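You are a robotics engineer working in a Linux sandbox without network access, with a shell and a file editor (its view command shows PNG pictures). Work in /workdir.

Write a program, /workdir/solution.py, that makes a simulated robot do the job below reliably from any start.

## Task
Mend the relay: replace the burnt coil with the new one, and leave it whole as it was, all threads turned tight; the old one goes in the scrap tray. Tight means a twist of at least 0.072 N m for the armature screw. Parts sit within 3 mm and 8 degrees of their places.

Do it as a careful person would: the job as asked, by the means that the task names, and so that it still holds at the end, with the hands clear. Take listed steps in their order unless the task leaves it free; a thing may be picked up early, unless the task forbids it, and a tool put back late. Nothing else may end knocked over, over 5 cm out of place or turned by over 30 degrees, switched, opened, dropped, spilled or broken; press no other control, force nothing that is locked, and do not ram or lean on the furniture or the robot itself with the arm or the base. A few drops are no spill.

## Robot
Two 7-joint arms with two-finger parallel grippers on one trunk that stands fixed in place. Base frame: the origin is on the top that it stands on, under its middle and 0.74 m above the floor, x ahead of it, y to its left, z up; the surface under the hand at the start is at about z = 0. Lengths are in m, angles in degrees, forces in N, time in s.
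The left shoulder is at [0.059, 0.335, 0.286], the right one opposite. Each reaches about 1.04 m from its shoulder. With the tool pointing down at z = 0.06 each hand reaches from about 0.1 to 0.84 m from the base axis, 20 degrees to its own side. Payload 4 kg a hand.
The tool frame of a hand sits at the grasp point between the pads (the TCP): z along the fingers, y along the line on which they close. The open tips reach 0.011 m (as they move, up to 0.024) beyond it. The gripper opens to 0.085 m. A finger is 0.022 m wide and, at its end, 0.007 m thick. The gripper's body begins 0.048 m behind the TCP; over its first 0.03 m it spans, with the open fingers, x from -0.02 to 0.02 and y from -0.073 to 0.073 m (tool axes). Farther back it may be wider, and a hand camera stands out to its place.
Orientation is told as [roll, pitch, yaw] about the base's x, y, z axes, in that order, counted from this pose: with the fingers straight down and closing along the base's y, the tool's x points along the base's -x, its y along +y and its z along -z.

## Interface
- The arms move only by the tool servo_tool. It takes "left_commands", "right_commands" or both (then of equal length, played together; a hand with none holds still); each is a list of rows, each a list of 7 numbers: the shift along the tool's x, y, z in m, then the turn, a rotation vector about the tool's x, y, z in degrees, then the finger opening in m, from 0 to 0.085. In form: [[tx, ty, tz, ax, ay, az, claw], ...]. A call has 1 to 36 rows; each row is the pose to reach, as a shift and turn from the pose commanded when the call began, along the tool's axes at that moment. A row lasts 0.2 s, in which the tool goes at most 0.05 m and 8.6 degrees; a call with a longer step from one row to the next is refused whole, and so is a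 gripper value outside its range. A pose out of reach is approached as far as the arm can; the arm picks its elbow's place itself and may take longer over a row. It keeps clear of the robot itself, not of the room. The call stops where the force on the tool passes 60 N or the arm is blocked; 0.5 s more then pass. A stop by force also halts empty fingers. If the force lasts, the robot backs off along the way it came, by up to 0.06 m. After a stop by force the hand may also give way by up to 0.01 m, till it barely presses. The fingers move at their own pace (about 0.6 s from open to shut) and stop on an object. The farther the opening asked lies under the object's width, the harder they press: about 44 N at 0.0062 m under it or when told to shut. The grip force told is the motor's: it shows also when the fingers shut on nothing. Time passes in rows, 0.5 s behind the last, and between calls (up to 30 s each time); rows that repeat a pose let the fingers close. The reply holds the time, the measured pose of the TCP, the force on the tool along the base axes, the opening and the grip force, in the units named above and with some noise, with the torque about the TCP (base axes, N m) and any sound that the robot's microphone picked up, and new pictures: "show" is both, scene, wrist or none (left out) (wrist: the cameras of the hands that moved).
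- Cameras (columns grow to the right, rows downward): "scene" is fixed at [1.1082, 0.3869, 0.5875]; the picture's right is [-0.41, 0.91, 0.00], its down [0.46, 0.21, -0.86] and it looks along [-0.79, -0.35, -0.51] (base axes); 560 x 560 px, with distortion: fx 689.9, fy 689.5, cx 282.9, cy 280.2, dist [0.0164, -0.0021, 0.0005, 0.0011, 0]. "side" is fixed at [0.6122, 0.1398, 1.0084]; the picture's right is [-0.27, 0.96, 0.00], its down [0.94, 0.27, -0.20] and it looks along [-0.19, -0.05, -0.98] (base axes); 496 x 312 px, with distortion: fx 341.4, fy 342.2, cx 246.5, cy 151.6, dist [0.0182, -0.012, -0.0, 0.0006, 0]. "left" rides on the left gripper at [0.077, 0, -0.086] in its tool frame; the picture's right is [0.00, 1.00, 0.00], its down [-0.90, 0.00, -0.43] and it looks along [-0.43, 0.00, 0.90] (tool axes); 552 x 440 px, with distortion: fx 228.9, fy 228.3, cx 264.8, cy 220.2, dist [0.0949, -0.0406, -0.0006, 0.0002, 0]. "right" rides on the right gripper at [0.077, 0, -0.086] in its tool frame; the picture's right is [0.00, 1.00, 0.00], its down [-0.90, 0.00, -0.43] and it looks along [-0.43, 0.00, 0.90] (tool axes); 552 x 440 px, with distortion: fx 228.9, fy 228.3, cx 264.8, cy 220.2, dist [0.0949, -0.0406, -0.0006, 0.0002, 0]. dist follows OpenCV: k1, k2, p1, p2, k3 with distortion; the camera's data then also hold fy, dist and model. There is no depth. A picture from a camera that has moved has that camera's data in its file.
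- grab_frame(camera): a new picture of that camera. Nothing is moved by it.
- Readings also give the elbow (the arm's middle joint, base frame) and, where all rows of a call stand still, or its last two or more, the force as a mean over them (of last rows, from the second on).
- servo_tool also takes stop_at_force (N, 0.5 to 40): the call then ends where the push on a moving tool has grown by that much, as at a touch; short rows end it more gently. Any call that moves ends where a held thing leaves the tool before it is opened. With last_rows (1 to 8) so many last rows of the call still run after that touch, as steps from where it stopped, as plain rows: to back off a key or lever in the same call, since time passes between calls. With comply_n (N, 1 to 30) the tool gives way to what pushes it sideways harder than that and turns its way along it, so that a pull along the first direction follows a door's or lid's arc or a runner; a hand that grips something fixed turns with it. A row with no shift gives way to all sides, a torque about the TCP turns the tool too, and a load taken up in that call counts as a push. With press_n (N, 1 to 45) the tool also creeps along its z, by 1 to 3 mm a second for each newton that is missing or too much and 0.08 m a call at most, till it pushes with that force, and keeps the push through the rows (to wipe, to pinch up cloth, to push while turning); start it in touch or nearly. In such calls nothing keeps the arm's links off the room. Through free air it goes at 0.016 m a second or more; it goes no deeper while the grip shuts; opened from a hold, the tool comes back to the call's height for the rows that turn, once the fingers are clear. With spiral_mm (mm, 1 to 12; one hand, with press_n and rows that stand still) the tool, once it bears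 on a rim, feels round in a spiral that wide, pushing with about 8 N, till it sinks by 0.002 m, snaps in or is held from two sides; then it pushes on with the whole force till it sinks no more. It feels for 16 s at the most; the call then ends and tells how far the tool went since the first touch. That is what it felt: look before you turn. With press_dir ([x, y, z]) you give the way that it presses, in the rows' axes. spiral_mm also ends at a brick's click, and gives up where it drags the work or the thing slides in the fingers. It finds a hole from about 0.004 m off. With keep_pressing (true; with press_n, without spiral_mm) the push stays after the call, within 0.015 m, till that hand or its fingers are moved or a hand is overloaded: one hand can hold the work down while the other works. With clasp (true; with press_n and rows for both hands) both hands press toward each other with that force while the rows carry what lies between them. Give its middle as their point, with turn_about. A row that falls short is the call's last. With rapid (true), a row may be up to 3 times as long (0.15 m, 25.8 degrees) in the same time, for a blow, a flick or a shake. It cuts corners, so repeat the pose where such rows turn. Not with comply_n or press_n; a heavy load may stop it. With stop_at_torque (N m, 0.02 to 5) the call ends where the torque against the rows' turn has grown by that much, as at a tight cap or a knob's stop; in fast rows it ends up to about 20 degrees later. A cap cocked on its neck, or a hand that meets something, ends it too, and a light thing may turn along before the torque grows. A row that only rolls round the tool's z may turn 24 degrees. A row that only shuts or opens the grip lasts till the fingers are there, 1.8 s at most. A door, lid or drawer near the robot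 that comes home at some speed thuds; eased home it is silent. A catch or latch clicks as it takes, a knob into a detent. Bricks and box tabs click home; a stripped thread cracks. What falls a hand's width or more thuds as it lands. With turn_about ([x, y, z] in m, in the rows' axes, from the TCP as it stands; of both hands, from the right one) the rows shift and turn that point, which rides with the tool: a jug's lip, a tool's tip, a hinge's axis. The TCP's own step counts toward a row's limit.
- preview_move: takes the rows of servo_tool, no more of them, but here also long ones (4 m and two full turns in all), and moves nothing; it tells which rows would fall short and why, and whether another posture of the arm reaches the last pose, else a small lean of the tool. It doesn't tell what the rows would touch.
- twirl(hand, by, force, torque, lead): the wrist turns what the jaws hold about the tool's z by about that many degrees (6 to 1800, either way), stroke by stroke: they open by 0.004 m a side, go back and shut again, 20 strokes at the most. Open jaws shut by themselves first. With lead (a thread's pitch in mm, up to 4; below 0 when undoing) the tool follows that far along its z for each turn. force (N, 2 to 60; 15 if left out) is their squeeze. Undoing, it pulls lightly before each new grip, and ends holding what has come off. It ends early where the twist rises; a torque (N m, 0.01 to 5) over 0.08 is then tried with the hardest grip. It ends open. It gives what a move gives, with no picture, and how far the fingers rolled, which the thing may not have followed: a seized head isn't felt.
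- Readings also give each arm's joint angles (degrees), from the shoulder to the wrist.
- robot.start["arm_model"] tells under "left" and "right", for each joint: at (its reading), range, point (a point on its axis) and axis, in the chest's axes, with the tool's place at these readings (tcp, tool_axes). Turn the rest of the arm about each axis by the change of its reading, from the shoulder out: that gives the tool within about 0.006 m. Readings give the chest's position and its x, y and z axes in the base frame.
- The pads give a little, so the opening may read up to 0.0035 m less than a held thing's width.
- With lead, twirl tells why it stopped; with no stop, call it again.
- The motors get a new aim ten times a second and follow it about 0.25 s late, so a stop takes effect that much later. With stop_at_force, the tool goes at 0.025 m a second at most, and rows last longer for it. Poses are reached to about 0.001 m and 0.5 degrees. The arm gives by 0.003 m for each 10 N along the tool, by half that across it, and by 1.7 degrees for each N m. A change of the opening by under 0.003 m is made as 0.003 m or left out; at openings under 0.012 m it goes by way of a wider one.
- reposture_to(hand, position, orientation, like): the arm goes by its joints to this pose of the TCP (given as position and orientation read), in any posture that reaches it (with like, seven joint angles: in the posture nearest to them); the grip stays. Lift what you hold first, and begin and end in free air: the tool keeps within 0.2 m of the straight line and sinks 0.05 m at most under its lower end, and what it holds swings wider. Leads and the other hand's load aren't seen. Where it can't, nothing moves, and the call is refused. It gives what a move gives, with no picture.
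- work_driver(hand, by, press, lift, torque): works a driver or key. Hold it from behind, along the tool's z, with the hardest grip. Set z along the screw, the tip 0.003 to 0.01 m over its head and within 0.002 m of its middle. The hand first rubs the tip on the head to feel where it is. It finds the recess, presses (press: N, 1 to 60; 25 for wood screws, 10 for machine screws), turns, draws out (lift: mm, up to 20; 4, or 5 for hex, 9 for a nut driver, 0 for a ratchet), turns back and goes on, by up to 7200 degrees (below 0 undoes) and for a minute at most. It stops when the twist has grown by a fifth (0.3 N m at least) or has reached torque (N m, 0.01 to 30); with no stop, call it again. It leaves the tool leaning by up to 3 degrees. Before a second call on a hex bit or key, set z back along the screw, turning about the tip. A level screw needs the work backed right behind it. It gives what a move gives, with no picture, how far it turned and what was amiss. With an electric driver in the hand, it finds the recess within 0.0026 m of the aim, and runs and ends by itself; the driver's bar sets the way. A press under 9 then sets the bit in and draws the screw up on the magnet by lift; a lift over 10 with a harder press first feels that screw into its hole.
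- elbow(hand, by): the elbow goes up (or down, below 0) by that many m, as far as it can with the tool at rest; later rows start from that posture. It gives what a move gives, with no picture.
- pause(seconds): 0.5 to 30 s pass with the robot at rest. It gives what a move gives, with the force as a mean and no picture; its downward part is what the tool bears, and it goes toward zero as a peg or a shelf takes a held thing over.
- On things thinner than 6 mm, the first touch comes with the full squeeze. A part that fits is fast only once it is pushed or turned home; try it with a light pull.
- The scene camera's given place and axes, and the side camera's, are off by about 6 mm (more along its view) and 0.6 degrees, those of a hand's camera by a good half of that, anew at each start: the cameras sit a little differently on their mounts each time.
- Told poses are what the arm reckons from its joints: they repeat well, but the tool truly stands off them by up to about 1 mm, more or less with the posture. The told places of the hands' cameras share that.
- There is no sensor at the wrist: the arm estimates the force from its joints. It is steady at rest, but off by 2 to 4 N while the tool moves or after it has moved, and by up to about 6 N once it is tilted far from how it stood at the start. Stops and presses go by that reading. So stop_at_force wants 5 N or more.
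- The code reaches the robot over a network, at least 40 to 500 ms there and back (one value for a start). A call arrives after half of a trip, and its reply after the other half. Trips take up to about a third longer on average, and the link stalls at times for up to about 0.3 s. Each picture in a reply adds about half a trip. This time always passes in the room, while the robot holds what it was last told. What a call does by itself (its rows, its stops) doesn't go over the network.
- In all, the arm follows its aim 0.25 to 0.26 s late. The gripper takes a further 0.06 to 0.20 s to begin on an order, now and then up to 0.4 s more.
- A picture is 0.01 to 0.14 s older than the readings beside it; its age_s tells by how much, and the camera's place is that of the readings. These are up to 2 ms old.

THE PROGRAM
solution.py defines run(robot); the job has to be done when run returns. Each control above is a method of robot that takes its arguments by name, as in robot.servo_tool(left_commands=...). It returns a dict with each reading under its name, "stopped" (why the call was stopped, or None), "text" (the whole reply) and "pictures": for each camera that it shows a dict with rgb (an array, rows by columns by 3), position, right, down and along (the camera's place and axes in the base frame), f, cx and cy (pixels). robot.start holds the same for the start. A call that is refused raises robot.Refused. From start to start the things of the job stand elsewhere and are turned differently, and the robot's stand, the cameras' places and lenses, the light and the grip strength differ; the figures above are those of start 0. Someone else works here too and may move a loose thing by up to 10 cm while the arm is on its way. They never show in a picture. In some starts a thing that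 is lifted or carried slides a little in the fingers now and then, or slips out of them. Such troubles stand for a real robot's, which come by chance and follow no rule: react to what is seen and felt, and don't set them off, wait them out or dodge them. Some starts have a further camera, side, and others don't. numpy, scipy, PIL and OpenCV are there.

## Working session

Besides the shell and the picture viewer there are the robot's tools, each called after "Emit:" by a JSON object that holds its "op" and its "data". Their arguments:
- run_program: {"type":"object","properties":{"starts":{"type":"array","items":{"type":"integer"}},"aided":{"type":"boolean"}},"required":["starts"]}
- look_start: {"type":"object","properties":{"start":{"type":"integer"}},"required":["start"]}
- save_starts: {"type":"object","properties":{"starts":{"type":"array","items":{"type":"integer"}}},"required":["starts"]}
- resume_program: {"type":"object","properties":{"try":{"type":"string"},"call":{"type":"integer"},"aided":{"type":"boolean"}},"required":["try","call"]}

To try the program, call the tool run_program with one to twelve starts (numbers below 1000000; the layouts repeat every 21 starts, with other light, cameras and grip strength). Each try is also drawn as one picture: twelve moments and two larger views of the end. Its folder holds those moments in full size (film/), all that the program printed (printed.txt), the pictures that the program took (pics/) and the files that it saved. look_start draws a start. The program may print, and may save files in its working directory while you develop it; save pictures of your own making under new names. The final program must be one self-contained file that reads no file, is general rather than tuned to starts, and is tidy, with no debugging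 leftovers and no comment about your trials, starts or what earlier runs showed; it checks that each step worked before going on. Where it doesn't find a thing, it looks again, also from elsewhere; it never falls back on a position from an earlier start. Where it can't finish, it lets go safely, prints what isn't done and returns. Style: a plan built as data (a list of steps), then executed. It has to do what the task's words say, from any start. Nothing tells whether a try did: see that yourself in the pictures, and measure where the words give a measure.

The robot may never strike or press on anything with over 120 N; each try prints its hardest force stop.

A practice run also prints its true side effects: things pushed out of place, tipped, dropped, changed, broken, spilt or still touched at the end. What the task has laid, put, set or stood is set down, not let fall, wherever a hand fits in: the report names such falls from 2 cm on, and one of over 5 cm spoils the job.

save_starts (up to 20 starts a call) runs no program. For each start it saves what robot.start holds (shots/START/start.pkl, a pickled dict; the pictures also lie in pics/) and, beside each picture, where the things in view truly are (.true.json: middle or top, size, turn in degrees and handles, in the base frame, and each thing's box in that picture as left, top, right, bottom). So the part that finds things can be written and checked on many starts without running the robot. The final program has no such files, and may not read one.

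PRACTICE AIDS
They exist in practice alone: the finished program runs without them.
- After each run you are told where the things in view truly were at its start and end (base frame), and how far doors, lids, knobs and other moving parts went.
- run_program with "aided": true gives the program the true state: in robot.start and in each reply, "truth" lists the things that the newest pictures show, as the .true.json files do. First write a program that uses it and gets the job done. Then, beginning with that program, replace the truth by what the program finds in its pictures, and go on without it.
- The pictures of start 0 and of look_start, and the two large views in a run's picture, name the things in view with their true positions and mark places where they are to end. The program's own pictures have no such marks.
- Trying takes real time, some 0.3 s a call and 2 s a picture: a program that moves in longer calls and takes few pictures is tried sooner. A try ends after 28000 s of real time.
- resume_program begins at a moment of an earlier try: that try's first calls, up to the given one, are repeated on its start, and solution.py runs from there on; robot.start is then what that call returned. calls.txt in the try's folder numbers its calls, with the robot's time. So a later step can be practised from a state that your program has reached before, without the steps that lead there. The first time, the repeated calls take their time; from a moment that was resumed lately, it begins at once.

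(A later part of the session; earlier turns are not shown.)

Emit:
{"op": "run_program", "data": {"starts": [110,111,113,115,118,119,120,121,123,124,125,126], "aided": true}}

```text
start 110: the program ran to its end; ended at 1543 s after 641 calls; force stops 0; side effects: none; picture: runs/075_start110/film.png
truly, at the start (base frame, m): coil middle [0.692, 0.152, 0.029], turned 61.0 degrees; relay armature middle [0.502, 0.12, 0.084], turned 180.0 degrees; armature screw middle [0.475, 0.12, 0.077], turned 180.0 degrees; relay cover middle [0.5, 0.12, 0.06], turned 180.0 degrees; burnt coil middle [0.506, 0.12, 0.053], turned 180.0 degrees; scrap tray top [0.229, -0.014, 0.004], turned -163.0 degrees; leaflet middle [0.63, -0.154, 0.133], turned 163.0 degrees; kitting board middle [0.721, 0.184, 0.008], turned 178.0 degrees; scrap tray middle [0.229, -0.014, 0.015], turned -163.0 degrees; cross screwdriver middle [0.187, 0.122, 0.015], turned -6.0 degrees
truly, at the end (base frame, m): coil middle [0.506, 0.12, 0.053], turned 1.0 degrees; relay armature middle [0.502, 0.12, 0.084], turned -180.0 degrees; armature screw middle [0.475, 0.12, 0.077], turned 124.0 degrees; relay cover middle [0.5, 0.12, 0.06], turned 180.0 degrees; burnt coil middle [0.243, -0.009, 0.025], turned -163.0 degrees; scrap tray top [0.229, -0.014, 0.004], turned -163.0 degrees; leaflet middle [0.63, -0.154, 0.133], turned 163.0 degrees
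The relay is mended.
calls 641 time 1542.7

start 111: the program ran to its end; ended at 2017 s after 817 calls; force stops 0; side effects: none; picture: runs/075_start111/film.png
truly, at the start (base frame, m): coil middle [0.691, 0.05, 0.021], turned -112.0 degrees; relay armature middle [0.552, 0.07, 0.084], turned 180.0 degrees; armature screw middle [0.525, 0.07, 0.077], turned 180.0 degrees; relay cover middle [0.55, 0.07, 0.06], turned 180.0 degrees; burnt coil middle [0.556, 0.07, 0.053], turned 180.0 degrees; scrap tray top [0.232, 0.01, 0.004], turned -170.0 degrees; leaflet middle [0.436, -0.235, 0.133], turned -168.0 degrees; cross screwdriver middle [0.314, 0.207, 0.015], turned 15.0 degrees; scrap tray middle [0.232, 0.01, 0.015], turned -170.0 degrees
truly, at the end (base frame, m): coil middle [0.556, 0.07, 0.053], turned -180.0 degrees; relay armature middle [0.552, 0.069, 0.084], turned -180.0 degrees; armature screw middle [0.525, 0.07, 0.077], turned -94.0 degrees; relay cover middle [0.545, 0.24, 0.028], turned -174.0 degrees; burnt coil middle [0.247, 0.012, 0.025], turned -170.0 degrees; scrap tray top [0.232, 0.01, 0.004], turned -170.0 degrees; cross screwdriver middle [0.309, 0.208, 0.016], turned 17.0 degrees; leaflet middle [0.436, -0.235, 0.133], turned -168.0 degrees; kitting board middle [0.83, 0.03, 0.008], turned 180.0 degrees; scrap tray middle [0.232, 0.01, 0.015], turned -170.0 degrees
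Not done: snap the cover on; take the hands clear
calls 817 time 2016.6

start 113: the program ran to its end; ended at 1927 s after 792 calls; force stops 0; side effects: none; picture: runs/075_start113/film.png
truly, at the start (base frame, m): coil middle [0.764, 0.205, 0.024], turned 30.0 degrees; relay armature middle [0.502, 0.07, 0.084], turned -180.0 degrees; armature screw middle [0.475, 0.07, 0.077], turned -180.0 degrees; relay cover middle [0.5, 0.07, 0.06], turned -180.0 degrees; burnt coil middle [0.506, 0.07, 0.053], turned -180.0 degrees; scrap tray top [0.238, -0.034, 0.004], turned 150.0 degrees; scrap tray middle [0.238, -0.034, 0.015], turned 150.0 degrees; leaflet middle [0.572, -0.239, 0.133], turned -166.0 degrees; cross screwdriver middle [0.309, 0.224, 0.015], turned -34.0 degrees
truly, at the end (base frame, m): coil middle [0.506, 0.07, 0.053], turned 179.0 degrees; relay armature middle [0.502, 0.069, 0.084], turned 180.0 degrees; armature screw middle [0.475, 0.07, 0.077], turned -150.0 degrees; relay cover middle [0.5, 0.07, 0.06], turned 180.0 degrees; burnt coil middle [0.251, -0.042, 0.025], turned 150.0 degrees; scrap tray top [0.238, -0.034, 0.004], turned 150.0 degrees; leaflet middle [0.572, -0.239, 0.133], turned -166.0 degrees; cross screwdriver middle [0.304, 0.222, 0.012], turned -39.0 degrees
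The relay is mended.
calls 792 time 1926.9

start 115: the program ran to its end; ended at 1496 s after 629 calls; force stops 0; side effects: none; picture: runs/075_start115/film.png
truly, at the start (base frame, m): coil middle [0.647, -0.001, 0.029], turned -1.0 degrees; relay armature middle [0.502, 0.07, 0.084], turned 180.0 degrees; armature screw middle [0.475, 0.07, 0.077], turned 180.0 degrees; relay cover middle [0.5, 0.07, 0.06], turned 180.0 degrees; burnt coil middle [0.506, 0.07, 0.053], turned 180.0 degrees; scrap tray top [0.195, -0.072, 0.004], turned 177.0 degrees; leaflet middle [0.494, -0.228, 0.133], turned 177.0 degrees; cross screwdriver middle [0.286, 0.162, 0.015], turned 32.0 degrees; scrap tray middle [0.195, -0.072, 0.015], turned 177.0 degrees; kitting board middle [0.744, 0.02, 0.008], turned -159.0 degrees
truly, at the end (base frame, m): coil middle [0.506, 0.07, 0.053], turned 0.0 degrees; relay armature middle [0.502, 0.07, 0.084], turned -180.0 degrees; armature screw middle [0.475, 0.07, 0.077], turned 114.0 degrees; relay cover middle [0.5, 0.07, 0.06], turned -180.0 degrees; burnt coil middle [0.21, -0.073, 0.025], turned 177.0 degrees; scrap tray top [0.195, -0.072, 0.004], turned 177.0 degrees; leaflet middle [0.494, -0.228, 0.133], turned 177.0 degrees; cross screwdriver middle [0.285, 0.161, 0.015], turned 32.0 degrees
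The relay is mended.
calls 629 time 1496.2

start 118: the program ran to its end; ended at 1718 s after 646 calls; force stops 0; side effects: none; picture: runs/075_start118/film.png
truly, at the start (base frame, m): coil middle [0.593, 0.078, 0.024], turned -111.0 degrees; relay armature middle [0.502, 0.07, 0.084], turned -180.0 degrees; armature screw middle [0.475, 0.07, 0.077], turned -180.0 degrees; relay cover middle [0.5, 0.07, 0.06], turned -180.0 degrees; burnt coil middle [0.506, 0.07, 0.053], turned -180.0 degrees; scrap tray top [0.187, -0.031, 0.004], turned -167.0 degrees; leaflet middle [0.481, -0.242, 0.133], turned 170.0 degrees; cross screwdriver middle [0.314, 0.136, 0.015], turned 29.0 degrees; scrap tray middle [0.187, -0.031, 0.015], turned -167.0 degrees
truly, at the end (base frame, m): coil middle [0.506, 0.07, 0.053], turned 0.0 degrees; relay armature middle [0.502, 0.071, 0.084], turned -180.0 degrees; armature screw middle [0.475, 0.07, 0.077], turned -65.0 degrees; relay cover middle [0.5, 0.07, 0.06], turned -180.0 degrees; burnt coil middle [0.201, -0.028, 0.025], turned -167.0 degrees; scrap tray top [0.187, -0.031, 0.004], turned -167.0 degrees; leaflet middle [0.481, -0.242, 0.133], turned 170.0 degrees; cross screwdriver middle [0.312, 0.137, 0.015], turned 29.0 degrees
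The relay is mended.
calls 646 time 1717.3

start 119: the program ran to its end; ended at 1864 s after 730 calls; force stops 0; side effects: none; picture: runs/075_start119/film.png
truly, at the start (base frame, m): coil middle [0.624, 0.076, 0.021], turned 51.0 degrees; relay armature middle [0.502, 0.07, 0.084], turned 180.0 degrees; armature screw middle [0.475, 0.07, 0.077], turned 180.0 degrees; relay cover middle [0.5, 0.07, 0.06], turned 180.0 degrees; burnt coil middle [0.506, 0.07, 0.053], turned 180.0 degrees; scrap tray top [0.288, -0.022, 0.004], turned -164.0 degrees; leaflet middle [0.458, -0.235, 0.133], turned -175.0 degrees; scrap tray middle [0.288, -0.022, 0.015], turned -164.0 degrees
truly, at the end (base frame, m): coil middle [0.506, 0.07, 0.053], turned 0.0 degrees; relay armature middle [0.502, 0.069, 0.083], turned -180.0 degrees; armature screw middle [0.475, 0.07, 0.077], turned 108.0 degrees; relay cover middle [0.583, 0.308, 0.028], turned 73.0 degrees; burnt coil middle [0.302, -0.019, 0.025], turned -165.0 degrees; scrap tray top [0.288, -0.023, 0.004], turned -164.0 degrees; scrap tray middle [0.288, -0.023, 0.015], turned -164.0 degrees; leaflet middle [0.458, -0.235, 0.133], turned -175.0 degrees; kitting board middle [0.78, 0.03, 0.008], turned 180.0 degrees; cross screwdriver middle [0.153, 0.166, 0.015], turned 24.0 degrees
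Not done: snap the cover on; take the hands clear
calls 730 time 1864.0

start 120: the program ran to its end; ended at 1470 s after 562 calls; force stops 0; side effects: none; picture: runs/075_start120/film.png
truly, at the start (base frame, m): coil middle [0.794, 0.16, 0.029], turned -53.0 degrees; relay armature middle [0.502, 0.12, 0.084], turned 180.0 degrees; armature screw middle [0.475, 0.12, 0.077], turned 180.0 degrees; relay cover middle [0.5, 0.12, 0.06], turned 180.0 degrees; burnt coil middle [0.506, 0.12, 0.053], turned 180.0 degrees; scrap tray top [0.325, 0.039, 0.004], turned -172.0 degrees; leaflet middle [0.447, -0.178, 0.133], turned 176.0 degrees; scrap tray middle [0.325, 0.039, 0.015], turned -172.0 degrees; cross screwdriver middle [0.294, 0.24, 0.015], turned -35.0 degrees
truly, at the end (base frame, m): coil middle [0.506, 0.12, 0.053], turned 0.0 degrees; relay armature middle [0.502, 0.12, 0.083], turned 180.0 degrees; armature screw middle [0.475, 0.12, 0.077], turned 22.0 degrees; relay cover middle [0.5, 0.12, 0.06], turned 180.0 degrees; burnt coil middle [0.34, 0.041, 0.025], turned -172.0 degrees; scrap tray top [0.325, 0.039, 0.004], turned -172.0 degrees; leaflet middle [0.447, -0.178, 0.133], turned 176.0 degrees; cross screwdriver middle [0.296, 0.24, 0.008], turned -35.0 degrees
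The relay is mended.
calls 562 time 1469.5

start 121: the program ran to its end; ended at 676 s after 252 calls; force stops 0; side effects: none; picture: runs/075_start121/film.png
truly, at the start (base frame, m): coil middle [0.926, 0.057, 0.021], turned -133.0 degrees; relay armature middle [0.502, 0.07, 0.084], turned 180.0 degrees; armature screw middle [0.475, 0.07, 0.077], turned 180.0 degrees; relay cover middle [0.5, 0.07, 0.06], turned 180.0 degrees; burnt coil middle [0.506, 0.07, 0.053], turned 180.0 degrees; scrap tray top [0.256, -0.057, 0.004], turned 175.0 degrees; leaflet middle [0.538, -0.247, 0.133], turned 176.0 degrees; scrap tray middle [0.256, -0.057, 0.015], turned 175.0 degrees
truly, at the end (base frame, m): coil middle [0.985, 0.023, 0.021], turned -131.0 degrees; relay armature middle [0.502, 0.07, 0.084], turned 180.0 degrees; armature screw middle [0.475, 0.07, 0.082], turned -20.0 degrees; relay cover middle [0.62, 0.269, 0.036], turned 180.0 degrees; burnt coil middle [0.506, 0.07, 0.053], turned 180.0 degrees; scrap tray top [0.256, -0.057, 0.004], turned 175.0 degrees; kitting board middle [0.78, 0.03, 0.008], turned 180.0 degrees; leaflet middle [0.538, -0.247, 0.133], turned 176.0 degrees
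Not done: stand the new coil ready; take the armature off; put the burnt coil in the scrap tray; fit the new coil; put the armature on; tighten the armature screw; put the screwdriver back again; snap the cover on; take the hands clear
calls 252 time 675.8

start 123: the program ran to its end; ended at 1392 s after 525 calls; force stops 0; side effects: none; picture: runs/075_start123/film.png
truly, at the start (base frame, m): coil middle [0.826, 0.061, 0.029], turned -95.0 degrees; relay armature middle [0.552, 0.07, 0.084], turned -180.0 degrees; armature screw middle [0.525, 0.07, 0.077], turned -180.0 degrees; relay cover middle [0.55, 0.07, 0.06], turned -180.0 degrees; burnt coil middle [0.556, 0.07, 0.053], turned -180.0 degrees; scrap tray top [0.219, 0.009, 0.004], turned 174.0 degrees; leaflet middle [0.451, -0.199, 0.133], turned 179.0 degrees; cross screwdriver middle [0.289, 0.162, 0.015], turned -17.0 degrees; scrap tray middle [0.219, 0.009, 0.015], turned 174.0 degrees
truly, at the end (base frame, m): coil middle [0.556, 0.07, 0.053], turned -180.0 degrees; relay armature middle [0.552, 0.07, 0.084], turned 180.0 degrees; armature screw middle [0.525, 0.07, 0.077], turned 121.0 degrees; relay cover middle [0.55, 0.07, 0.06], turned -180.0 degrees; burnt coil middle [0.233, 0.008, 0.025], turned 173.0 degrees; scrap tray top [0.219, 0.009, 0.004], turned 174.0 degrees; leaflet middle [0.451, -0.199, 0.133], turned 179.0 degrees; cross screwdriver middle [0.289, 0.164, 0.015], turned -17.0 degrees
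The relay is mended.
calls 525 time 1391.5

start 124: the program ran to its end; ended at 1488 s after 640 calls; force stops 0; side effects: none; picture: runs/075_start124/film.png
truly, at the start (base frame, m): coil middle [0.813, 0.036, 0.029], turned 101.0 degrees; relay armature middle [0.502, 0.07, 0.084], turned -180.0 degrees; armature screw middle [0.475, 0.07, 0.077], turned -180.0 degrees; relay cover middle [0.5, 0.07, 0.06], turned -180.0 degrees; burnt coil middle [0.506, 0.07, 0.053], turned -180.0 degrees; scrap tray top [0.254, 0.007, 0.004], turned -172.0 degrees; leaflet middle [0.484, -0.224, 0.133], turned -179.0 degrees; scrap tray middle [0.254, 0.007, 0.015], turned -172.0 degrees; cross screwdriver middle [0.217, 0.191, 0.015], turned 30.0 degrees; kitting board middle [0.715, 0.038, 0.008], turned 164.0 degrees
truly, at the end (base frame, m): coil middle [0.506, 0.07, 0.053], turned -1.0 degrees; relay armature middle [0.502, 0.07, 0.084], turned 180.0 degrees; armature screw middle [0.475, 0.07, 0.077], turned 38.0 degrees; relay cover middle [0.5, 0.07, 0.06], turned -180.0 degrees; burnt coil middle [0.269, 0.003, 0.025], turned -174.0 degrees; scrap tray top [0.254, 0.002, 0.004], turned -174.0 degrees; leaflet middle [0.484, -0.224, 0.133], turned -179.0 degrees
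The relay is mended.
calls 640 time 1487.8

start 125: the program ran to its end; ended at 1424 s after 559 calls; force stops 0; side effects: none; picture: runs/075_start125/film.png
truly, at the start (base frame, m): coil middle [0.641, 0.141, 0.021], turned 70.0 degrees; relay armature middle [0.502, 0.07, 0.084], turned -180.0 degrees; armature screw middle [0.475, 0.07, 0.077], turned -180.0 degrees; relay cover middle [0.5, 0.07, 0.06], turned -180.0 degrees; burnt coil middle [0.506, 0.07, 0.053], turned -180.0 degrees; scrap tray top [0.263, -0.006, 0.004], turned -179.0 degrees; leaflet middle [0.511, -0.226, 0.133], turned 165.0 degrees; scrap tray middle [0.263, -0.006, 0.015], turned -179.0 degrees
truly, at the end (base frame, m): coil middle [0.506, 0.07, 0.053], turned 0.0 degrees; relay armature middle [0.502, 0.07, 0.084], turned -180.0 degrees; armature screw middle [0.475, 0.07, 0.077], turned 105.0 degrees; relay cover middle [0.5, 0.07, 0.06], turned 180.0 degrees; burnt coil middle [0.279, -0.006, 0.025], turned -179.0 degrees; scrap tray top [0.263, -0.006, 0.004], turned -179.0 degrees; leaflet middle [0.511, -0.226, 0.133], turned 165.0 degrees
The relay is mended.
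calls 559 time 1423.6

start 126: the program ran to its end; ended at 1369 s after 565 calls; force stops 0; side effects: none; picture: runs/075_start126/film.png
truly, at the start (base frame, m): coil middle [0.709, 0.009, 0.029], turned -149.0 degrees; relay armature middle [0.452, 0.07, 0.084], turned 180.0 degrees; armature screw middle [0.425, 0.07, 0.077], turned 180.0 degrees; relay cover middle [0.45, 0.07, 0.06], turned 180.0 degrees; burnt coil middle [0.456, 0.07, 0.053], turned 180.0 degrees; scrap tray top [0.221, -0.025, 0.004], turned 161.0 degrees; leaflet middle [0.414, -0.254, 0.133], turned -177.0 degrees; cross screwdriver middle [0.232, 0.132, 0.015], turned 0.0 degrees; scrap tray middle [0.221, -0.025, 0.015], turned 161.0 degrees
truly, at the end (base frame, m): coil middle [0.456, 0.07, 0.053], turned 180.0 degrees; relay armature middle [0.452, 0.07, 0.084], turned -180.0 degrees; armature screw middle [0.425, 0.07, 0.077], turned -69.0 degrees; relay cover middle [0.45, 0.07, 0.06], turned -179.0 degrees; burnt coil middle [0.235, -0.029, 0.025], turned 161.0 degrees; scrap tray top [0.221, -0.025, 0.004], turned 161.0 degrees; leaflet middle [0.414, -0.254, 0.133], turned -177.0 degrees
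The relay is mended.
calls 565 time 1369.3
```

```bash
cd /workdir; grep TROUBLE runs/075_*/log.txt | sed 's/runs.075_start//; s/.log.txt//' | cut -c1-200
```

```text
110:[58 t212] TROUBLE Slipped the driver slipped from the right hand ['undo_screw:2114', 'fetch_driver:1949', 'travel:281', 'check_hold:216']
111:[242 t644] TROUBLE Slipped the driver slipped from the right hand ['return_driver:2052', 'bring:1482', 'hover:1473', 'carry:1469', 'move:260', 'play:252', 'send:221', 'check_hold:216']
111:[674 t1623] TROUBLE Slipped the cover slipped from the left hand ['fit_cover:1886', 'bring:1482', 'hover:1473', 'carry:1469', 'move:260', 'play:252', 'send:221', 'check_hold:216']
111:[690 t1665] TROUBLE Retry the grip on the cover is not right ['fit_cover:1882', 'lift:1608', 'pick:1448']
111:[704 t1704] TROUBLE Retry the grip on the cover is not right ['fit_cover:1882', 'lift:1608', 'pick:1448']
111:[719 t1744] TROUBLE Retry the grip on the cover is not right ['fit_cover:1882', 'lift:1608', 'pick:1448']
111:[734 t1784] TROUBLE Retry the grip on the cover is not right ['fit_cover:1882', 'lift:1608', 'pick:1448']
111:[749 t1825] TROUBLE Retry the grip on the cover is not right ['fit_cover:1882', 'lift:1608', 'pick:1448']
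111:[764 t1864] TROUBLE Retry the grip on the cover is not right ['fit_cover:1882', 'lift:1608', 'pick:1448']
111:[777 t1902] TROUBLE Retry the grip on the cover is not right ['fit_cover:1882', 'lift:1608', 'pick:1448']
111:[790 t1939] TROUBLE Retry the grip on the cover is not right ['fit_cover:1882', 'lift:1608', 'pick:1448']
111:[803 t1977] TROUBLE Retry the grip on the cover is not right ['fit_cover:1882', 'lift:1608', 'pick:1448']
111:[816 t2014] TROUBLE Retry the grip on the cover is not right ['fit_cover:1882', 'lift:1608', 'pick:1448']
113:[217 t581] TROUBLE Slipped the driver slipped from the left hand ['return_driver:2033', 'travel:281', 'check_hold:216']
113:[340 t890] TROUBLE Slipped the new coil slipped from the left hand ['fit_coil:1716', 'bring:1482', 'hover:1473', 'carry:1469', 'move:260', 'play:252', 'send:221', 'check_hold:216']
113:[423 t1098] TROUBLE Retry the new coil does not go into its socket ['fit_coil:1723']
113:[748 t1840] TROUBLE Retry the cover does not go over the relay ['fit_cover:1889']
118:[331 t931] TROUBLE Retry the new coil does not go into its socket ['fit_coil:1723']
119:[583 t1446] TROUBLE Slipped the cover slipped from the left hand ['fit_cover:1886', 'bring:1482', 'hover:1473', 'carry:1469', 'move:260', 'play:252', 'send:221', 'check_hold:216']
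119:[597 t1489] TROUBLE Retry the grip on the cover is not right ['fit_cover:1882', 'lift:1608', 'pick:1448']
119:[612 t1530] TROUBLE Retry the grip on the cover is not right ['fit_cover:1882', 'lift:1608', 'pick:1448']
119:[627 t1572] TROUBLE Retry the grip on the cover is not right ['fit_cover:1882', 'lift:1608', 'pick:1448']
119:[642 t1614] TROUBLE Retry the grip on the cover is not right ['fit_cover:1882', 'lift:1608', 'pick:1448']
119:[657 t1656] TROUBLE Retry the grip on the cover is not right ['fit_cover:1882', 'lift:1608', 'pick:1448']
119:[672 t1698] TROUBLE Retry the grip on the cover is not right ['fit_cover:1882', 'lift:1608', 'pick:1448']
119:[687 t1740] TROUBLE Retry the grip on the cover is not right ['fit_cover:1882', 'lift:1608', 'pick:1448']
119:[701 t1780] TROUBLE Retry the grip on the cover is not right ['fit_cover:1882', 'lift:1608', 'pick:1448']
119:[716 t1822] TROUBLE Retry the grip on the cover is not right ['fit_cover:1882', 'lift:1608', 'pick:1448']
119:[729 t1862] TROUBLE Retry the grip on the cover is not right ['fit_cover:1882', 'lift:1608', 'pick:1448']
120:[496 t1309] TROUBLE Slipped the driver slipped from the left hand ['return_driver:2033', 'travel:281', 'check_hold:216']
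120:[499 t1317] TROUBLE Retry the right arm was stopped: stopped (right hand): the arm was blocked (upper arm on something outside); the commanded pose is now the measured one ['return_driver:2043', '
121:[210 t569] TROUBLE Retry the new coil has been moved ['ready_coil:1638', 'set_aside:1628', 'lift:1608', 'pick:1433', 'look:1418']
121:[219 t594] TROUBLE Retry the new coil has shifted ['ready_coil:1638', 'set_aside:1628', 'lift:1608', 'pick:1443']
121:[226 t611] TROUBLE Retry the left hand fell short of its goal ['ready_coil:1638', 'set_aside:1628', 'lift:1608', 'pick:1433', 'look:1416', 'look:371', 'move:264']
121:[233 t630] TROUBLE Retry the left hand fell short of its goal ['ready_coil:1638', 'set_aside:1628', 'lift:1608', 'pick:1433', 'look:1416', 'look:371', 'move:264']
121:[235 t634] TROUBLE Retry a pose is out of the left hand's reach ['ready_coil:1638', 'set_aside:1628', 'lift:1608', 'pick:1422', 'go:295', 'travel:270']
121:[236 t636] TROUBLE Retry a pose is out of the left hand's reach ['ready_coil:1638', 'set_aside:1628', 'lift:1608', 'pick:1422', 'go:295', 'travel:270']
121:[236 t636] TROUBLE Retry a pose is out of the left hand's reach ['ready_coil:1638', 'set_aside:1628', 'lift:1608', 'pick:1422', 'go:295', 'travel:270']
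121:[236 t636] TROUBLE Retry a pose is out of the left hand's reach ['ready_coil:1638', 'set_aside:1628', 'lift:1608', 'pick:1422', 'go:295', 'travel:270']
121:[236 t636] TROUBLE Retry a pose is out of the left hand's reach ['ready_coil:1638', 'set_aside:1628', 'lift:1608', 'pick:1422', 'go:295', 'travel:270']
121:[243 t655] TROUBLE Retry the new coil has shifted ['ready_coil:1638', 'set_aside:1628', 'lift:1608', 'pick:1443']
121:[250 t673] TROUBLE Retry the left hand fell short of its goal ['ready_coil:1638', 'set_aside:1628', 'lift:1608', 'pick:1433', 'look:1416', 'look:371', 'move:264']
124:[60 t201] TROUBLE Slipped the driver slipped from the right hand ['undo_screw:2114', 'fetch_driver:1949', 'travel:281', 'check_hold:216']
124:[240 t602] TROUBLE Slipped the driver slipped from the left hand ['return_driver:2033', 'travel:281', 'check_hold:216']
```

```bash
cd /workdir && awk '/== fit_cover/{p=1} p' runs/075_start111/log.txt | cut -c1-190 | head -120
```

```text
[653 t1578] == fit_cover
[658 t1587]  match cover parked 142_pick 0.73 d [-0.39 -2.34  0.  ] err [ 0.04  0.79 -0.36] yaw -1.8 tilt 0/0
[662 t1596]  lower None 1.3 [597.9 256.2] q [ 8. 43. -0. 83. -0. 53. -6.] None
[664 t1598]  match cover parked 143_pick 0.70 d [ 0.43 -3.63  0.  ] err [ 0.47 -2.85 -0.36] yaw -0.5 tilt 0/0
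[665 t1603]  match cover parked 144_pick 0.66 d [0.33 3.   0.  ] err [ 0.8   0.15 -0.36] yaw -0.1 tilt 0/0
[671 t1614]  close left True 0.0547 [1.0, -1.6, 1.1] [0.2, 0.2, -179.2] q [ 8. 50.  0. 80. -1. 50. -8.]
[672 t1616] INHAND relay cover left [-0.64 -0.46 13.4 ] belief [-0.03  0.   14.26] yaw -179.0 tilt 0 z 0.049
[673 t1621] SLIDE relay cover left [ 1.01 -7.62 38.43] belief [-0.03  0.   14.26] yaw 179.0 tilt 22 z 0.128
[674 t1623] SLIDE relay cover left [  3.38 -35.34  32.97] belief [-0.03  0.   14.26] yaw 178.0 tilt 90 z 0.117
[674 t1623] STOPPED stopped in row 3 (left hand): the held thing left the tool; the commanded pose is now the measured one
[674 t1623] TROUBLE Slipped the cover slipped from the left hand ['fit_cover:1886', 'bring:1482', 'hover:1473', 'carry:1469', 'move:260', 'play:252', 'send:221', 'check_hold:216']
[674 t1623] == recover
[675 t1624] AT relay cover [0.545, 0.24, 0.028] yaw -174.0 tilt 90
[676 t1627] == fit_cover
[681 t1650]  lower None -0.2 [530.5  70.7] q [ 29.  41.   0.  83.  -0.  56. -29.] None
[690 t1665]  close left False 0.0853 [1.2, -2.6, 0.5] [0.1, 0.0, 179.9] q [ 28.  46.   0.  81.  -0.  53. -28.]
[690 t1665] TROUBLE Retry the grip on the cover is not right ['fit_cover:1882', 'lift:1608', 'pick:1448']
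[690 t1665] == recover
[691 t1667] == fit_cover
[696 t1690]  lower None -0.0 [530.9  70.2] q [ 29.  41.   0.  82.  -0.  57. -29.] None
[704 t1704]  close left False 0.0853 [0.4, -1.6, 1.2] [0.2, 0.1, -179.7] q [ 28.  46.   0.  81.  -0.  52. -28.]
[704 t1704] TROUBLE Retry the grip on the cover is not right ['fit_cover:1882', 'lift:1608', 'pick:1448']
[704 t1704] == recover
[705 t1706] == fit_cover
[710 t1728]  lower None -0.9 [529.4  69.7] q [ 29.  41.   0.  83.  -0.  56. -29.] None
[719 t1744]  close left False 0.0853 [1.8, -1.7, 0.8] [0.1, 0.0, 179.4] q [ 28.  46.   0.  81.  -0.  52. -27.]
[719 t1744] TROUBLE Retry the grip on the cover is not right ['fit_cover:1882', 'lift:1608', 'pick:1448']
[719 t1744] == recover
[720 t1746] == fit_cover
[725 t1769]  lower None -1.0 [530.   70.4] q [ 29.  41.   0.  82.  -0.  57. -29.] None
[734 t1784]  close left False 0.0853 [0.3, -0.6, 1.1] [-0.1, 0.4, -180.0] q [ 28.  46.   0.  81.   0.  52. -28.]
[734 t1784] TROUBLE Retry the grip on the cover is not right ['fit_cover:1882', 'lift:1608', 'pick:1448']
[734 t1784] == recover
[735 t1787] == fit_cover
[740 t1809]  lower None -0.6 [530.1  69.4] q [ 29.  41.   0.  83.   0.  56. -29.] None
[749 t1825]  close left False 0.0853 [0.8, -1.3, -0.1] [0.4, -0.1, -179.9] q [ 28.  46.   0.  81.  -0.  52. -27.]
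[749 t1825] TROUBLE Retry the grip on the cover is not right ['fit_cover:1882', 'lift:1608', 'pick:1448']
[749 t1825] == recover
[750 t1827] == fit_cover
[755 t1849]  lower None -0.1 [530.4  69.2] q [ 29.  41.   0.  82.  -0.  57. -28.] None
[764 t1864]  close left False 0.0853 [-0.3, -1.8, 0.5] [-0.2, -0.1, 179.7] q [ 28.  46.   0.  81.   0.  53. -28.]
[764 t1864] TROUBLE Retry the grip on the cover is not right ['fit_cover:1882', 'lift:1608', 'pick:1448']
[764 t1864] == recover
[765 t1867] == fit_cover
[770 t1889]  lower None 0.1 [530.6  69. ] q [ 29.  41.   0.  82.   0.  57. -29.] None
[777 t1902]  close left False 0.0853 [0.3, -1.2, 1.7] [0.1, 0.0, -179.8] q [ 28.  46.   0.  81.  -0.  53. -28.]
[777 t1902] TROUBLE Retry the grip on the cover is not right ['fit_cover:1882', 'lift:1608', 'pick:1448']
[777 t1902] == recover
[778 t1904] == fit_cover
[783 t1926]  lower None -0.6 [530.1  69.6] q [ 29.  41.   0.  82.   0.  57. -28.] None
[790 t1939]  close left False 0.085 [2.7, -1.5, 0.6] [0.1, -0.1, -179.9] q [ 28.  46.   0.  81.  -0.  53. -28.]
[790 t1939] TROUBLE Retry the grip on the cover is not right ['fit_cover:1882', 'lift:1608', 'pick:1448']
[790 t1939] == recover
[791 t1942] == fit_cover
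[796 t1964]  lower None -0.2 [530.   69.6] q [ 29.  41.   0.  82.  -0.  57. -29.] None
[803 t1977]  close left False 0.0853 [1.7, -2.8, -0.5] [-0.1, -0.1, -179.9] q [ 28.  46.   0.  81.  -0.  53. -28.]
[803 t1977] TROUBLE Retry the grip on the cover is not right ['fit_cover:1882', 'lift:1608', 'pick:1448']
[803 t1977] == recover
[804 t1979] == fit_cover
[809 t2002]  lower None 0.2 [531.   70.4] q [ 29.  41.   0.  83.  -0.  56. -29.] None
[816 t2014]  close left False 0.0853 [0.3, -1.8, 2.5] [0.2, 0.0, -180.0] q [ 28.  46.   0.  81.  -0.  52. -28.]
[816 t2014] TROUBLE Retry the grip on the cover is not right ['fit_cover:1882', 'lift:1608', 'pick:1448']
[816 t2014] == recover
[817 t2017] END {'coil': ([0.556, 0.07, 0.053], -180.0, 0), 'relay armature': ([0.552, 0.069, 0.084], -180.0, 0), 'armature screw': ([0.525, 0.07, 0.077], -94.0, 0), 'relay cover': ([0.545, 
```

```bash
cd /workdir && awk '/== fit_cover/{p=1} p' runs/075_start119/log.txt | cut -c1-190 | head -20; echo; awk '/== ready_coil/{p=1} p' runs/075_start121/log.txt | cut -c1-210 | head -90; grep -n "coil" runs/075_start121/log.txt | head -20 | cut -c1-200
```

```text
[563 t1399] == fit_cover
[568 t1410]  match cover parked 121_pick 0.67 d [-0.04  0.13  0.  ] err [-0.4   0.78 -0.88] yaw 0.2 tilt 0/0
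[572 t1419]  lower None 1.0 [600.  270.4] q [ 6. 44.  1. 83. -1. 54. -6.] None
[574 t1422]  match cover parked 122_pick 0.70 d [-0.01  0.11  0.  ] err [-0.4   0.9  -0.88] yaw 0.2 tilt 0/0
[575 t1427]  match cover parked 123_pick 0.62 d [ 0.41 -0.41  0.  ] err [ 0.01  0.49 -0.88] yaw 0.5 tilt 0/0
[581 t1438]  close left True 0.0552 [-0.7, 0.4, 0.5] [0.2, 0.1, -179.5] q [ 6. 50.  1. 80. -1. 50. -6.]
[582 t1440] INHAND relay cover left [ 0.24  0.95 13.7 ] belief [-0.51  0.   14.78] yaw -180.0 tilt 0 z 0.048
[583 t1446] SLIDE relay cover left [ -0.84 -16.88  58.16] belief [-0.51  0.   14.78] yaw -179.0 tilt 68 z 0.115
[583 t1446] STOPPED stopped in row 23 (left hand): the held thing left the tool; the commanded pose is now the measured one
[583 t1446] TROUBLE Slipped the cover slipped from the left hand ['fit_cover:1886', 'bring:1482', 'hover:1473', 'carry:1469', 'move:260', 'play:252', 'send:221', 'check_hold:216']
[583 t1446] == recover
[584 t1449] AT relay cover [0.583, 0.308, 0.028] yaw 73.0 tilt 90
[585 t1451] == fit_cover
[590 t1475]  lower None -0.5 [480.   70.8] q [ 32.  36.   1.  92.  -0.  52. -31.] None
[597 t1489]  close left False 0.0853 [0.1, -0.9, -1.2] [0.2, 0.2, -179.9] q [ 31.  42.   1.  92.  -1.  46. -30.]
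[597 t1489] TROUBLE Retry the grip on the cover is not right ['fit_cover:1882', 'lift:1608', 'pick:1448']
[597 t1489] == recover
[598 t1491] == fit_cover
[603 t1514]  lower None -0.6 [479.9  71.2] q [ 32.  36.   0.  92.  -1.  52. -31.] None
[612 t1530]  close left False 0.0853 [-0.5, -0.6, -1.0] [0.3, -0.2, -179.9] q [ 30.  42.   0.  91.  -1.  47. -30.]

[203 t549] == ready_coil
[209 t563]  match new coil loose 046_pick 0.69 d [-0.91 -1.85  0.  ] err [ 1.17  1.31 -0.04] yaw -1.1 tilt 0/0
[210 t569] MOVED coil [0.985, 0.023, 0.021] yaw -131.0 tilt 0
[210 t569]  match new coil loose 047_pick 0.02 d [12.25 -7.29  0.2 ] err [-45.57  28.02   0.16] yaw 0.8 tilt 0/0
[210 t569]  match new coil loose 047_pick 0.76 d [-0.01  0.03  0.  ] err [0.43 1.38 0.16] yaw -0.6 tilt 0/0
[210 t569]  match new coil loose 047_pick 0.33 d [0.1  0.03 0.  ] err [-14.6   11.99  -2.95] yaw 6.4 tilt 90/0
[210 t569]  match new coil loose 047_pick 0.77 d [-7.76  2.36  0.02] err [0.43 1.37 0.16] yaw -0.7 tilt 0/0
[210 t569]  search new coil 047_pick 0.76 [985.43  24.38  21.16] err [0.43 1.38 0.16] yaw -0.6 tilt 0/0
[210 t569] TROUBLE Retry the new coil has been moved ['ready_coil:1638', 'set_aside:1628', 'lift:1608', 'pick:1433', 'look:1418']
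[210 t569] == recover
[211 t577] == ready_coil
[215 t582]  match new coil loose 048_pick 0.71 d [ 0.34 -0.1  -0.  ] err [0.77 1.28 0.16] yaw 0.8 tilt 0/0
[216 t588]  match new coil loose 049_pick 0.71 d [-0.36 -0.33  0.  ] err [0.41 0.95 0.16] yaw -1.1 tilt 0/0
[218 t593] TEXT ['left hand out of reach, approached as far as the arm can: row 9 (row 9: joint 4 at its end (1 is at the shoulder); short by 0.005 m and 0.0 degrees)']
[219 t594]  match new coil loose 050_pick 0.76 d [0.08 0.17 0.  ] err [0.49 1.13 0.16] yaw -1.6 tilt 0/0
[219 t594] TROUBLE Retry the new coil has shifted ['ready_coil:1638', 'set_aside:1628', 'lift:1608', 'pick:1443']
[219 t594] == recover
[220 t598] == ready_coil
[224 t605]  match new coil loose 051_pick 0.67 d [0.5  0.22 0.  ] err [0.99 1.35 0.16] yaw -0.5 tilt 0/0
[225 t610] TEXT ['left hand out of reach, approached as far as the arm can: row 3 (row 3: joint 4 at its end (1 is at the shoulder); short by 0.019 m and 0.0 degrees)']
[226 t611] TEXT ['left hand out of reach, approached as far as the arm can: row 1 (row 1: joint 4 at its end (1 is at the shoulder); short by 0.016 m and 1.0 degrees)']
[226 t611] TROUBLE Retry the left hand fell short of its goal ['ready_coil:1638', 'set_aside:1628', 'lift:1608', 'pick:1433', 'look:1416', 'look:371', 'move:264']
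[226 t611] == recover
[227 t614] == ready_coil
[231 t624]  match new coil loose 052_pick 0.70 d [-0.08 -0.02  0.  ] err [0.91 1.32 0.16] yaw 0.1 tilt 0/0
[232 t629] TEXT ['left hand out of reach, approached as far as the arm can: row 3 (row 3: joint 4 at its end (1 is at the shoulder); short by 0.023 m and 0.0 degrees)']
[233 t630] TEXT ['left hand out of reach, approached as far as the arm can: row 1 (row 1: joint 4 at its end (1 is at the shoulder); short by 0.019 m and 0.0 degrees)']
[233 t630] TROUBLE Retry the left hand fell short of its goal ['ready_coil:1638', 'set_aside:1628', 'lift:1608', 'pick:1433', 'look:1416', 'look:371', 'move:264']
[233 t630] == recover
[234 t633] == ready_coil
[235 t634] TROUBLE Retry a pose is out of the left hand's reach ['ready_coil:1638', 'set_aside:1628', 'lift:1608', 'pick:1422', 'go:295', 'travel:270']
[235 t634] == recover
[236 t636] == ready_coil
[236 t636] TROUBLE Retry a pose is out of the left hand's reach ['ready_coil:1638', 'set_aside:1628', 'lift:1608', 'pick:1422', 'go:295', 'travel:270']
[236 t636] == recover
[236 t636] == ready_coil
[236 t636] TROUBLE Retry a pose is out of the left hand's reach ['ready_coil:1638', 'set_aside:1628', 'lift:1608', 'pick:1422', 'go:295', 'travel:270']
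[236 t636] == recover
[236 t636] == ready_coil
[236 t636] TROUBLE Retry a pose is out of the left hand's reach ['ready_coil:1638', 'set_aside:1628', 'lift:1608', 'pick:1422', 'go:295', 'travel:270']
[236 t636] == recover
[236 t636] == ready_coil
[236 t636] TROUBLE Retry a pose is out of the left hand's reach ['ready_coil:1638', 'set_aside:1628', 'lift:1608', 'pick:1422', 'go:295', 'travel:270']
[236 t636] == recover
[236 t636] == ready_coil
[239 t643]  match new coil loose 053_pick 0.70 d [-0.41 -0.29  0.  ] err [0.5  1.03 0.16] yaw 0.1 tilt 0/0
[240 t649]  match new coil loose 054_pick 0.72 d [-0.13  0.05  0.  ] err [0.37 1.08 0.16] yaw -0.9 tilt 0/0
[242 t654] TEXT ['left hand out of reach, approached as far as the arm can: row 9 (row 9: joint 4 at its end (1 is at the shoulder); short by 0.006 m and 0.0 degrees)']
[243 t655]  match new coil loose 055_pick 0.75 d [-0.03  0.02  0.  ] err [0.34 1.1  0.16] yaw -2.0 tilt 0/0
[243 t655] TROUBLE Retry the new coil has shifted ['ready_coil:1638', 'set_aside:1628', 'lift:1608', 'pick:1443']
[243 t655] == recover
[244 t659] == ready_coil
[248 t666]  match new coil loose 056_pick 0.69 d [0.89 0.21 0.  ] err [1.23 1.31 0.16] yaw 0.3 tilt 0/0
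[249 t671] TEXT ['left hand out of reach, approached as far as the arm can: row 3 (row 3: joint 4 at its end (1 is at the shoulder); short by 0.019 m and 0.0 degrees)']
[250 t673] TEXT ['left hand out of reach, approached as far as the arm can: row 1 (row 1: joint 4 at its end (1 is at the shoulder); short by 0.016 m and 1.0 degrees)']
[250 t673] TROUBLE Retry the left hand fell short of its goal ['ready_coil:1638', 'set_aside:1628', 'lift:1608', 'pick:1433', 'look:1416', 'look:371', 'move:264']
[250 t673] == recover
[252 t676] END {'coil': ([0.985, 0.023, 0.021], -131.0, 0), 'relay armature': ([0.502, 0.07, 0.084], 180.0, 0), 'armature screw': ([0.475, 0.07, 0.082], -20.0, 0), 'relay cover': ([0.62, 0.269, 0.036], 180.0, 0
1:[0 t0] AT coil [0.926, 0.057, 0.021] yaw -133.0 tilt 0
4:[0 t0] AT burnt coil [0.506, 0.07, 0.053] yaw 180.0 tilt 0
32:[14 t60]  match new coil lost 001_survey 0.55 d [-10.02   1.78   8.  ] err [-10.85   3.7    7.96] yaw -1.8 tilt 0/0
33:[14 t60]  match new coil lost 001_survey 0.38 d [-5.89  0.43  4.  ] err [-3.4  -5.83  0.85] yaw -0.9 tilt 77/0
34:[14 t60]  match new coil lost 001_survey 0.54 d [-27.6    5.71   8.02] err [-12.85   4.45   7.96] yaw -16.7 tilt 0/0
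35:[14 t60]  search new coil 001_survey 0.55 [915.15  60.7   28.96] err [-10.85   3.7    7.96] yaw -1.8 tilt 0/0
36:[14 t60]  search new coil 002_survey 0.00 None 
37:[14 t60]  search new coil 003_survey 0.00 None 
38:[14 t60]  search new coil 004_measure 0.00 None 
39:[14 t60]  match new coil lost 008_measure 0.66 d [-0.13 -0.09 -0.  ] err [ 2.08  3.16 -0.04] yaw -0.8 tilt 0/0
40:[14 t60]  match new coil lost 008_measure 0.36 d [-9.13  3.06  0.  ] err [ 7.84  5.15 -3.01] yaw 24.4 tilt 89/0
41:[14 t60]  match new coil lost 008_measure 0.64 d [-22.06   8.63   0.02] err [ 2.14  3.19 -0.04] yaw -1.2 tilt 0/0
42:[14 t60]  search new coil 008_measure 0.66 [928.08  60.16  20.96] err [ 2.08  3.16 -0.04] yaw -0.8 tilt 0/0
121:[203 t549] == ready_coil
122:[209 t563]  match new coil loose 046_pick 0.69 d [-0.91 -1.85  0.  ] err [ 1.17  1.31 -0.04] yaw -1.1 tilt 0/0
123:[210 t569] MOVED coil [0.985, 0.023, 0.021] yaw -131.0 tilt 0
124:[210 t569]  match new coil loose 047_pick 0.02 d [12.25 -7.29  0.2 ] err [-45.57  28.02   0.16] yaw 0.8 tilt 0/0
125:[210 t569]  match new coil loose 047_pick 0.76 d [-0.01  0.03  0.  ] err [0.43 1.38 0.16] yaw -0.6 tilt 0/0
126:[210 t569]  match new coil loose 047_pick 0.33 d [0.1  0.03 0.  ] err [-14.6   11.99  -2.95] yaw 6.4 tilt 90/0
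127:[210 t569]  match new coil loose 047_pick 0.77 d [-7.76  2.36  0.02] err [0.43 1.37 0.16] yaw -0.7 tilt 0/0
```

```bash
cd /workdir && awk '/^\[49[0-9] /{p=1} p' runs/075_start120/log.txt | cut -c1-230 | head -60
```

```text
[494 t1303]  off 108 [-0.8  1.9] true 2.2
[494 t1303]  side 108_peek 0.93 h 83.9 u -0.2 true 0.084 0
[494 t1303] == return_driver
[496 t1309] SLIDE cross screwdriver left [-25.9  -99.99 191.2 ] belief [ 0.35 -0.13 67.58] yaw -41.0 tilt 166 z 0.009
[496 t1309] STOPPED stopped (left hand): the held thing left the tool; the commanded pose is now the measured one
[496 t1309] TROUBLE Slipped the driver slipped from the left hand ['return_driver:2033', 'travel:281', 'check_hold:216']
[496 t1309] == recover
[497 t1312] AT cross screwdriver [0.387, 0.274, 0.008] yaw -37.0 tilt 157
[497 t1312] == return_driver
[499 t1317] STOPPED stopped (right hand): the arm was blocked (upper arm on something outside); the commanded pose is now the measured one
[499 t1317] TROUBLE Retry the right arm was stopped: stopped (right hand): the arm was blocked (upper arm on something outside); the commanded pose is now the measured one ['return_driver:2043', 'find:1218', 'make_room:1319', 'tra
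[499 t1317] == recover
[499 t1317] == return_driver
[503 t1331]  match driver lost 109_find 0.63 d [ 0.09 -0.08  0.  ] err [ 0.3  -2.32  3.62] yaw -1.6 tilt 0/157
[503 t1331]  search driver 109_find 0.63 [387.3  271.68  11.62] err [ 0.3  -2.32  3.62] yaw -1.6 tilt 0/157
[506 t1338]  match driver lost 110_find 0.69 d [ 0.46 -0.33  0.  ] err [ 0.76 -2.64  3.62] yaw -1.3 tilt 0/157
[511 t1350]  match driver loose 111_pick 0.65 d [-0.12  0.44  0.  ] err [ 0.64 -2.2   3.62] yaw -1.4 tilt 0/157
[512 t1356]  match driver loose 112_pick 0.71 d [-0.44 -0.24  0.  ] err [ 0.2  -2.45  3.62] yaw -1.3 tilt 0/157
[518 t1366]  match driver loose 113_pick 0.76 d [-1.93  1.5   0.  ] err [-1.73 -0.95  3.62] yaw -1.4 tilt 0/157
[519 t1368]  close right True 0.028 [-1.0, 1.6, 0.9] [-0.2, -0.3, 141.8] q [  63.   68.   -1.   41.    0.   70. -101.]
[520 t1371] INHAND cross screwdriver right [18.54 -1.74 17.72] belief [18.4   0.   14.46] yaw -35.0 tilt 157 z 0.036
[521 t1372]  hold 114_review_hold 0.69 err [-1.02 -1.35  2.85] yaw -0.5 tilt 0/157
[526 t1384]  lower driver -0.6 [279.52 250.19] q [  69.   58.   -1.   65.    0.   56. -105.] err [-1.52 -1.45  3.05] yaw -0.5 tilt 0/157
[527 t1385] AT cross screwdriver [0.296, 0.24, 0.008] yaw -35.0 tilt 157
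[529 t1388]  match driver parked 115_release 0.67 d [ 1.37 -1.42  0.  ] err [-0.46 -1.79  3.62] yaw -0.3 tilt 0/157
[529 t1388] == fit_cover
[534 t1401]  match cover parked 116_pick 0.68 d [ 1.36 -0.07  0.  ] err [-0.37  0.16 -0.39] yaw 0.1 tilt 0/0
[538 t1411]  lower None 1.0 [600.4 319. ] q [ 0. 43. -1. 83.  1. 54. -2.] None
[540 t1414]  match cover parked 117_pick 0.68 d [0.25 0.16 0.  ] err [-0.13  0.32 -0.39] yaw 0.1 tilt 0/0
[541 t1419]  match cover parked 118_pick 0.68 d [-2.55  1.92  0.  ] err [-2.68  2.24 -0.39] yaw 0.3 tilt 0/0
[547 t1431]  close left True 0.0547 [-1.1, -0.6, 1.7] [-0.1, 0.0, -179.5] q [ 0. 49. -0. 81.  1. 50. -2.]
[548 t1433] INHAND relay cover left [ 2.3  -0.08 14.1 ] belief [ 0.12  0.   15.29] yaw -180.0 tilt 0 z 0.048
[555 t1451]  lower cover 7.0 [499.9 119.7] q [ 25.  39.  -1.  95.   0.  46. -26.] err [-3.09 -0.33 -0.59] yaw 0.0 tilt 0/1
[556 t1457] TEXT ['the left tool went since the first touch: [-0.0033, 0.0005, -0.0063]']
[556 t1457] STOPPED stopped in row 5 (left hand): it sank and bears again, or is held from two sides; the commanded pose is now the measured one
[556 t1457]  press 8 {'spiral_mm': 5} [496.9 120.2  76. ] [0.1, -0.9, 2.1]
[557 t1459] TEXT ['heard: snap']
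[557 t1459]  press 15 {} [497.4 119.6  74.6] [-2.8, 0.8, 14.9]
[558 t1462] AT relay cover [0.5, 0.12, 0.06] yaw 180.0 tilt 0
[560 t1465] == clear_hands
[562 t1470] END {'coil': ([0.506, 0.12, 0.053], 0.0, 0), 'relay armature': ([0.502, 0.12, 0.083], 180.0, 0), 'armature screw': ([0.475, 0.12, 0.077], 22.0, 0), 'relay cover': ([0.5, 0.12, 0.06], 180.0, 0), 'burnt coil': ([0.34, 0.
```

```bash
cd /workdir && sed -n 1310,1320p solution.py; sed -n 494,503p runs/075_start120/calls.txt | cut -c1-330; grep -l "arm was blocked" runs/0[4-7]*/log.txt; ls runs/075_start120/film | head -20; sed -n 1,75p dev/m_hand.py
```

```text
        else:
            other, goal = self.left, down((0.48, self.relay.pose[1, 3] + 0.33, 0.3), 180)
        if norm((other.pose - goal)[:3, 3]) > 0.02:
            other.rise(0.2)
            if other is self.right:
                if other.pose[0, 3] > 0.3:
                    other.rise(0.34)
                else:
                    other.travel(down((0.34, -0.12, 0.38), 180))
            other.travel(goal)

494 1303.0 s servo_tool
495 1304.6 s servo_tool
496 1309.2 s reposture_to
497 1311.6 s servo_tool
498 1313.0 s servo_tool
499 1317.3 s reposture_to
500 1323.3 s reposture_to
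501 1325.8 s reposture_to
502 1328.8 s reposture_to
503 1330.6 s servo_tool
runs/075_start120/log.txt
00_0s.png
01_62s.png
02_122s.png
03_162s.png
04_241s.png
05_339s.png
06_473s.png
07_658s.png
08_920s.png
09_1075s.png
10_1260s.png
11_1470s.png


# ---------------------------------------------------------------- motion

WIDE = 0.085
SHUT_TIPS = 0.024
SAFE_HEIGHT = 0.18


def above_all(pose):
    return at_height(pose, max(pose[2, 3], SAFE_HEIGHT))


class Link:
    """The robot's controls and its newest readings."""

    def __init__(self, robot):
        self.robot, self.readings = robot, robot.start

    def call(self, control, **arguments):
        reply = getattr(self.robot, control)(**arguments)
        self.readings = reply
        return reply


class Hand:
    """One arm with its gripper and camera. Poses are given as the left arm reckons them."""

    def __init__(self, link, side):
        self.link, self.side = link, side
        self.arm = Arm(link.robot.start, side)
        self.offset = np.zeros(3)
        picture = link.robot.start['pictures'][side]
        axes = Rotation.from_matrix(np.array([picture[k] for k in ('right', 'down', 'along')]).T).as_matrix()
        self.mount = inv(self.pose) @ frame(picture['position'], axes)
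        self.opening = self.room = WIDE
        self.part = self.held = self.held_width = self.view = None

    def read(self, name):
        return self.link.readings[f'{self.side}_{name}']

    @property
    def pose(self):
        return frame(self.read('position') - self.offset, facing(*self.read('orientation')))

    @property
    def width(self):
        return self.read('gripper_width')

    def reaches(self, goal):
        """Whether the arm can take this pose, with its wrist clear of the other arm's foot."""
        wrist = apply(goal, np.outer((0.1, 0.2, 0.31), (0, 0, -1)))
        gaps = np.linalg.norm(wrist[:, :2] - self.arm.shoulder[:2] * (1, -1), axis=1)
        return gaps.min() > 0.16 and self.arm.posture(goal) is not None

    def cramped(self, goal):
        """Whether the wrist is close to the shoulder at this pose, or the tool points back at it."""
        away = apply(goal, (0, 0, -0.31)) - self.arm.shoulder
        return norm(away) < 0.31 or goal[:2, 2] @ away[:2] < -0.45 * norm(away[:2])

    def check_hold(self):
        if self.part:
            self.part.pose = self.pose @ self.held
            narrower = self.width < max(self.held_width - 0.006, self.held_width / 2)
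            if narrower or 'left the tool' in (self.link.readings['stopped'] or ''):
                part, self.part = self.part, None
                part.lose()
                raise Slipped(f'the {part.name} slipped from the {self.side} hand')

    def send(self, steps, **options):
        rows = [[float(v) for v in (*D[:3, 3], *rotvec(D), self.opening)] for D in steps]
        reply = self.link.call('servo_tool', **{f'{self.side}_commands': rows}, **options)
        self.check_hold()
        return reply
```

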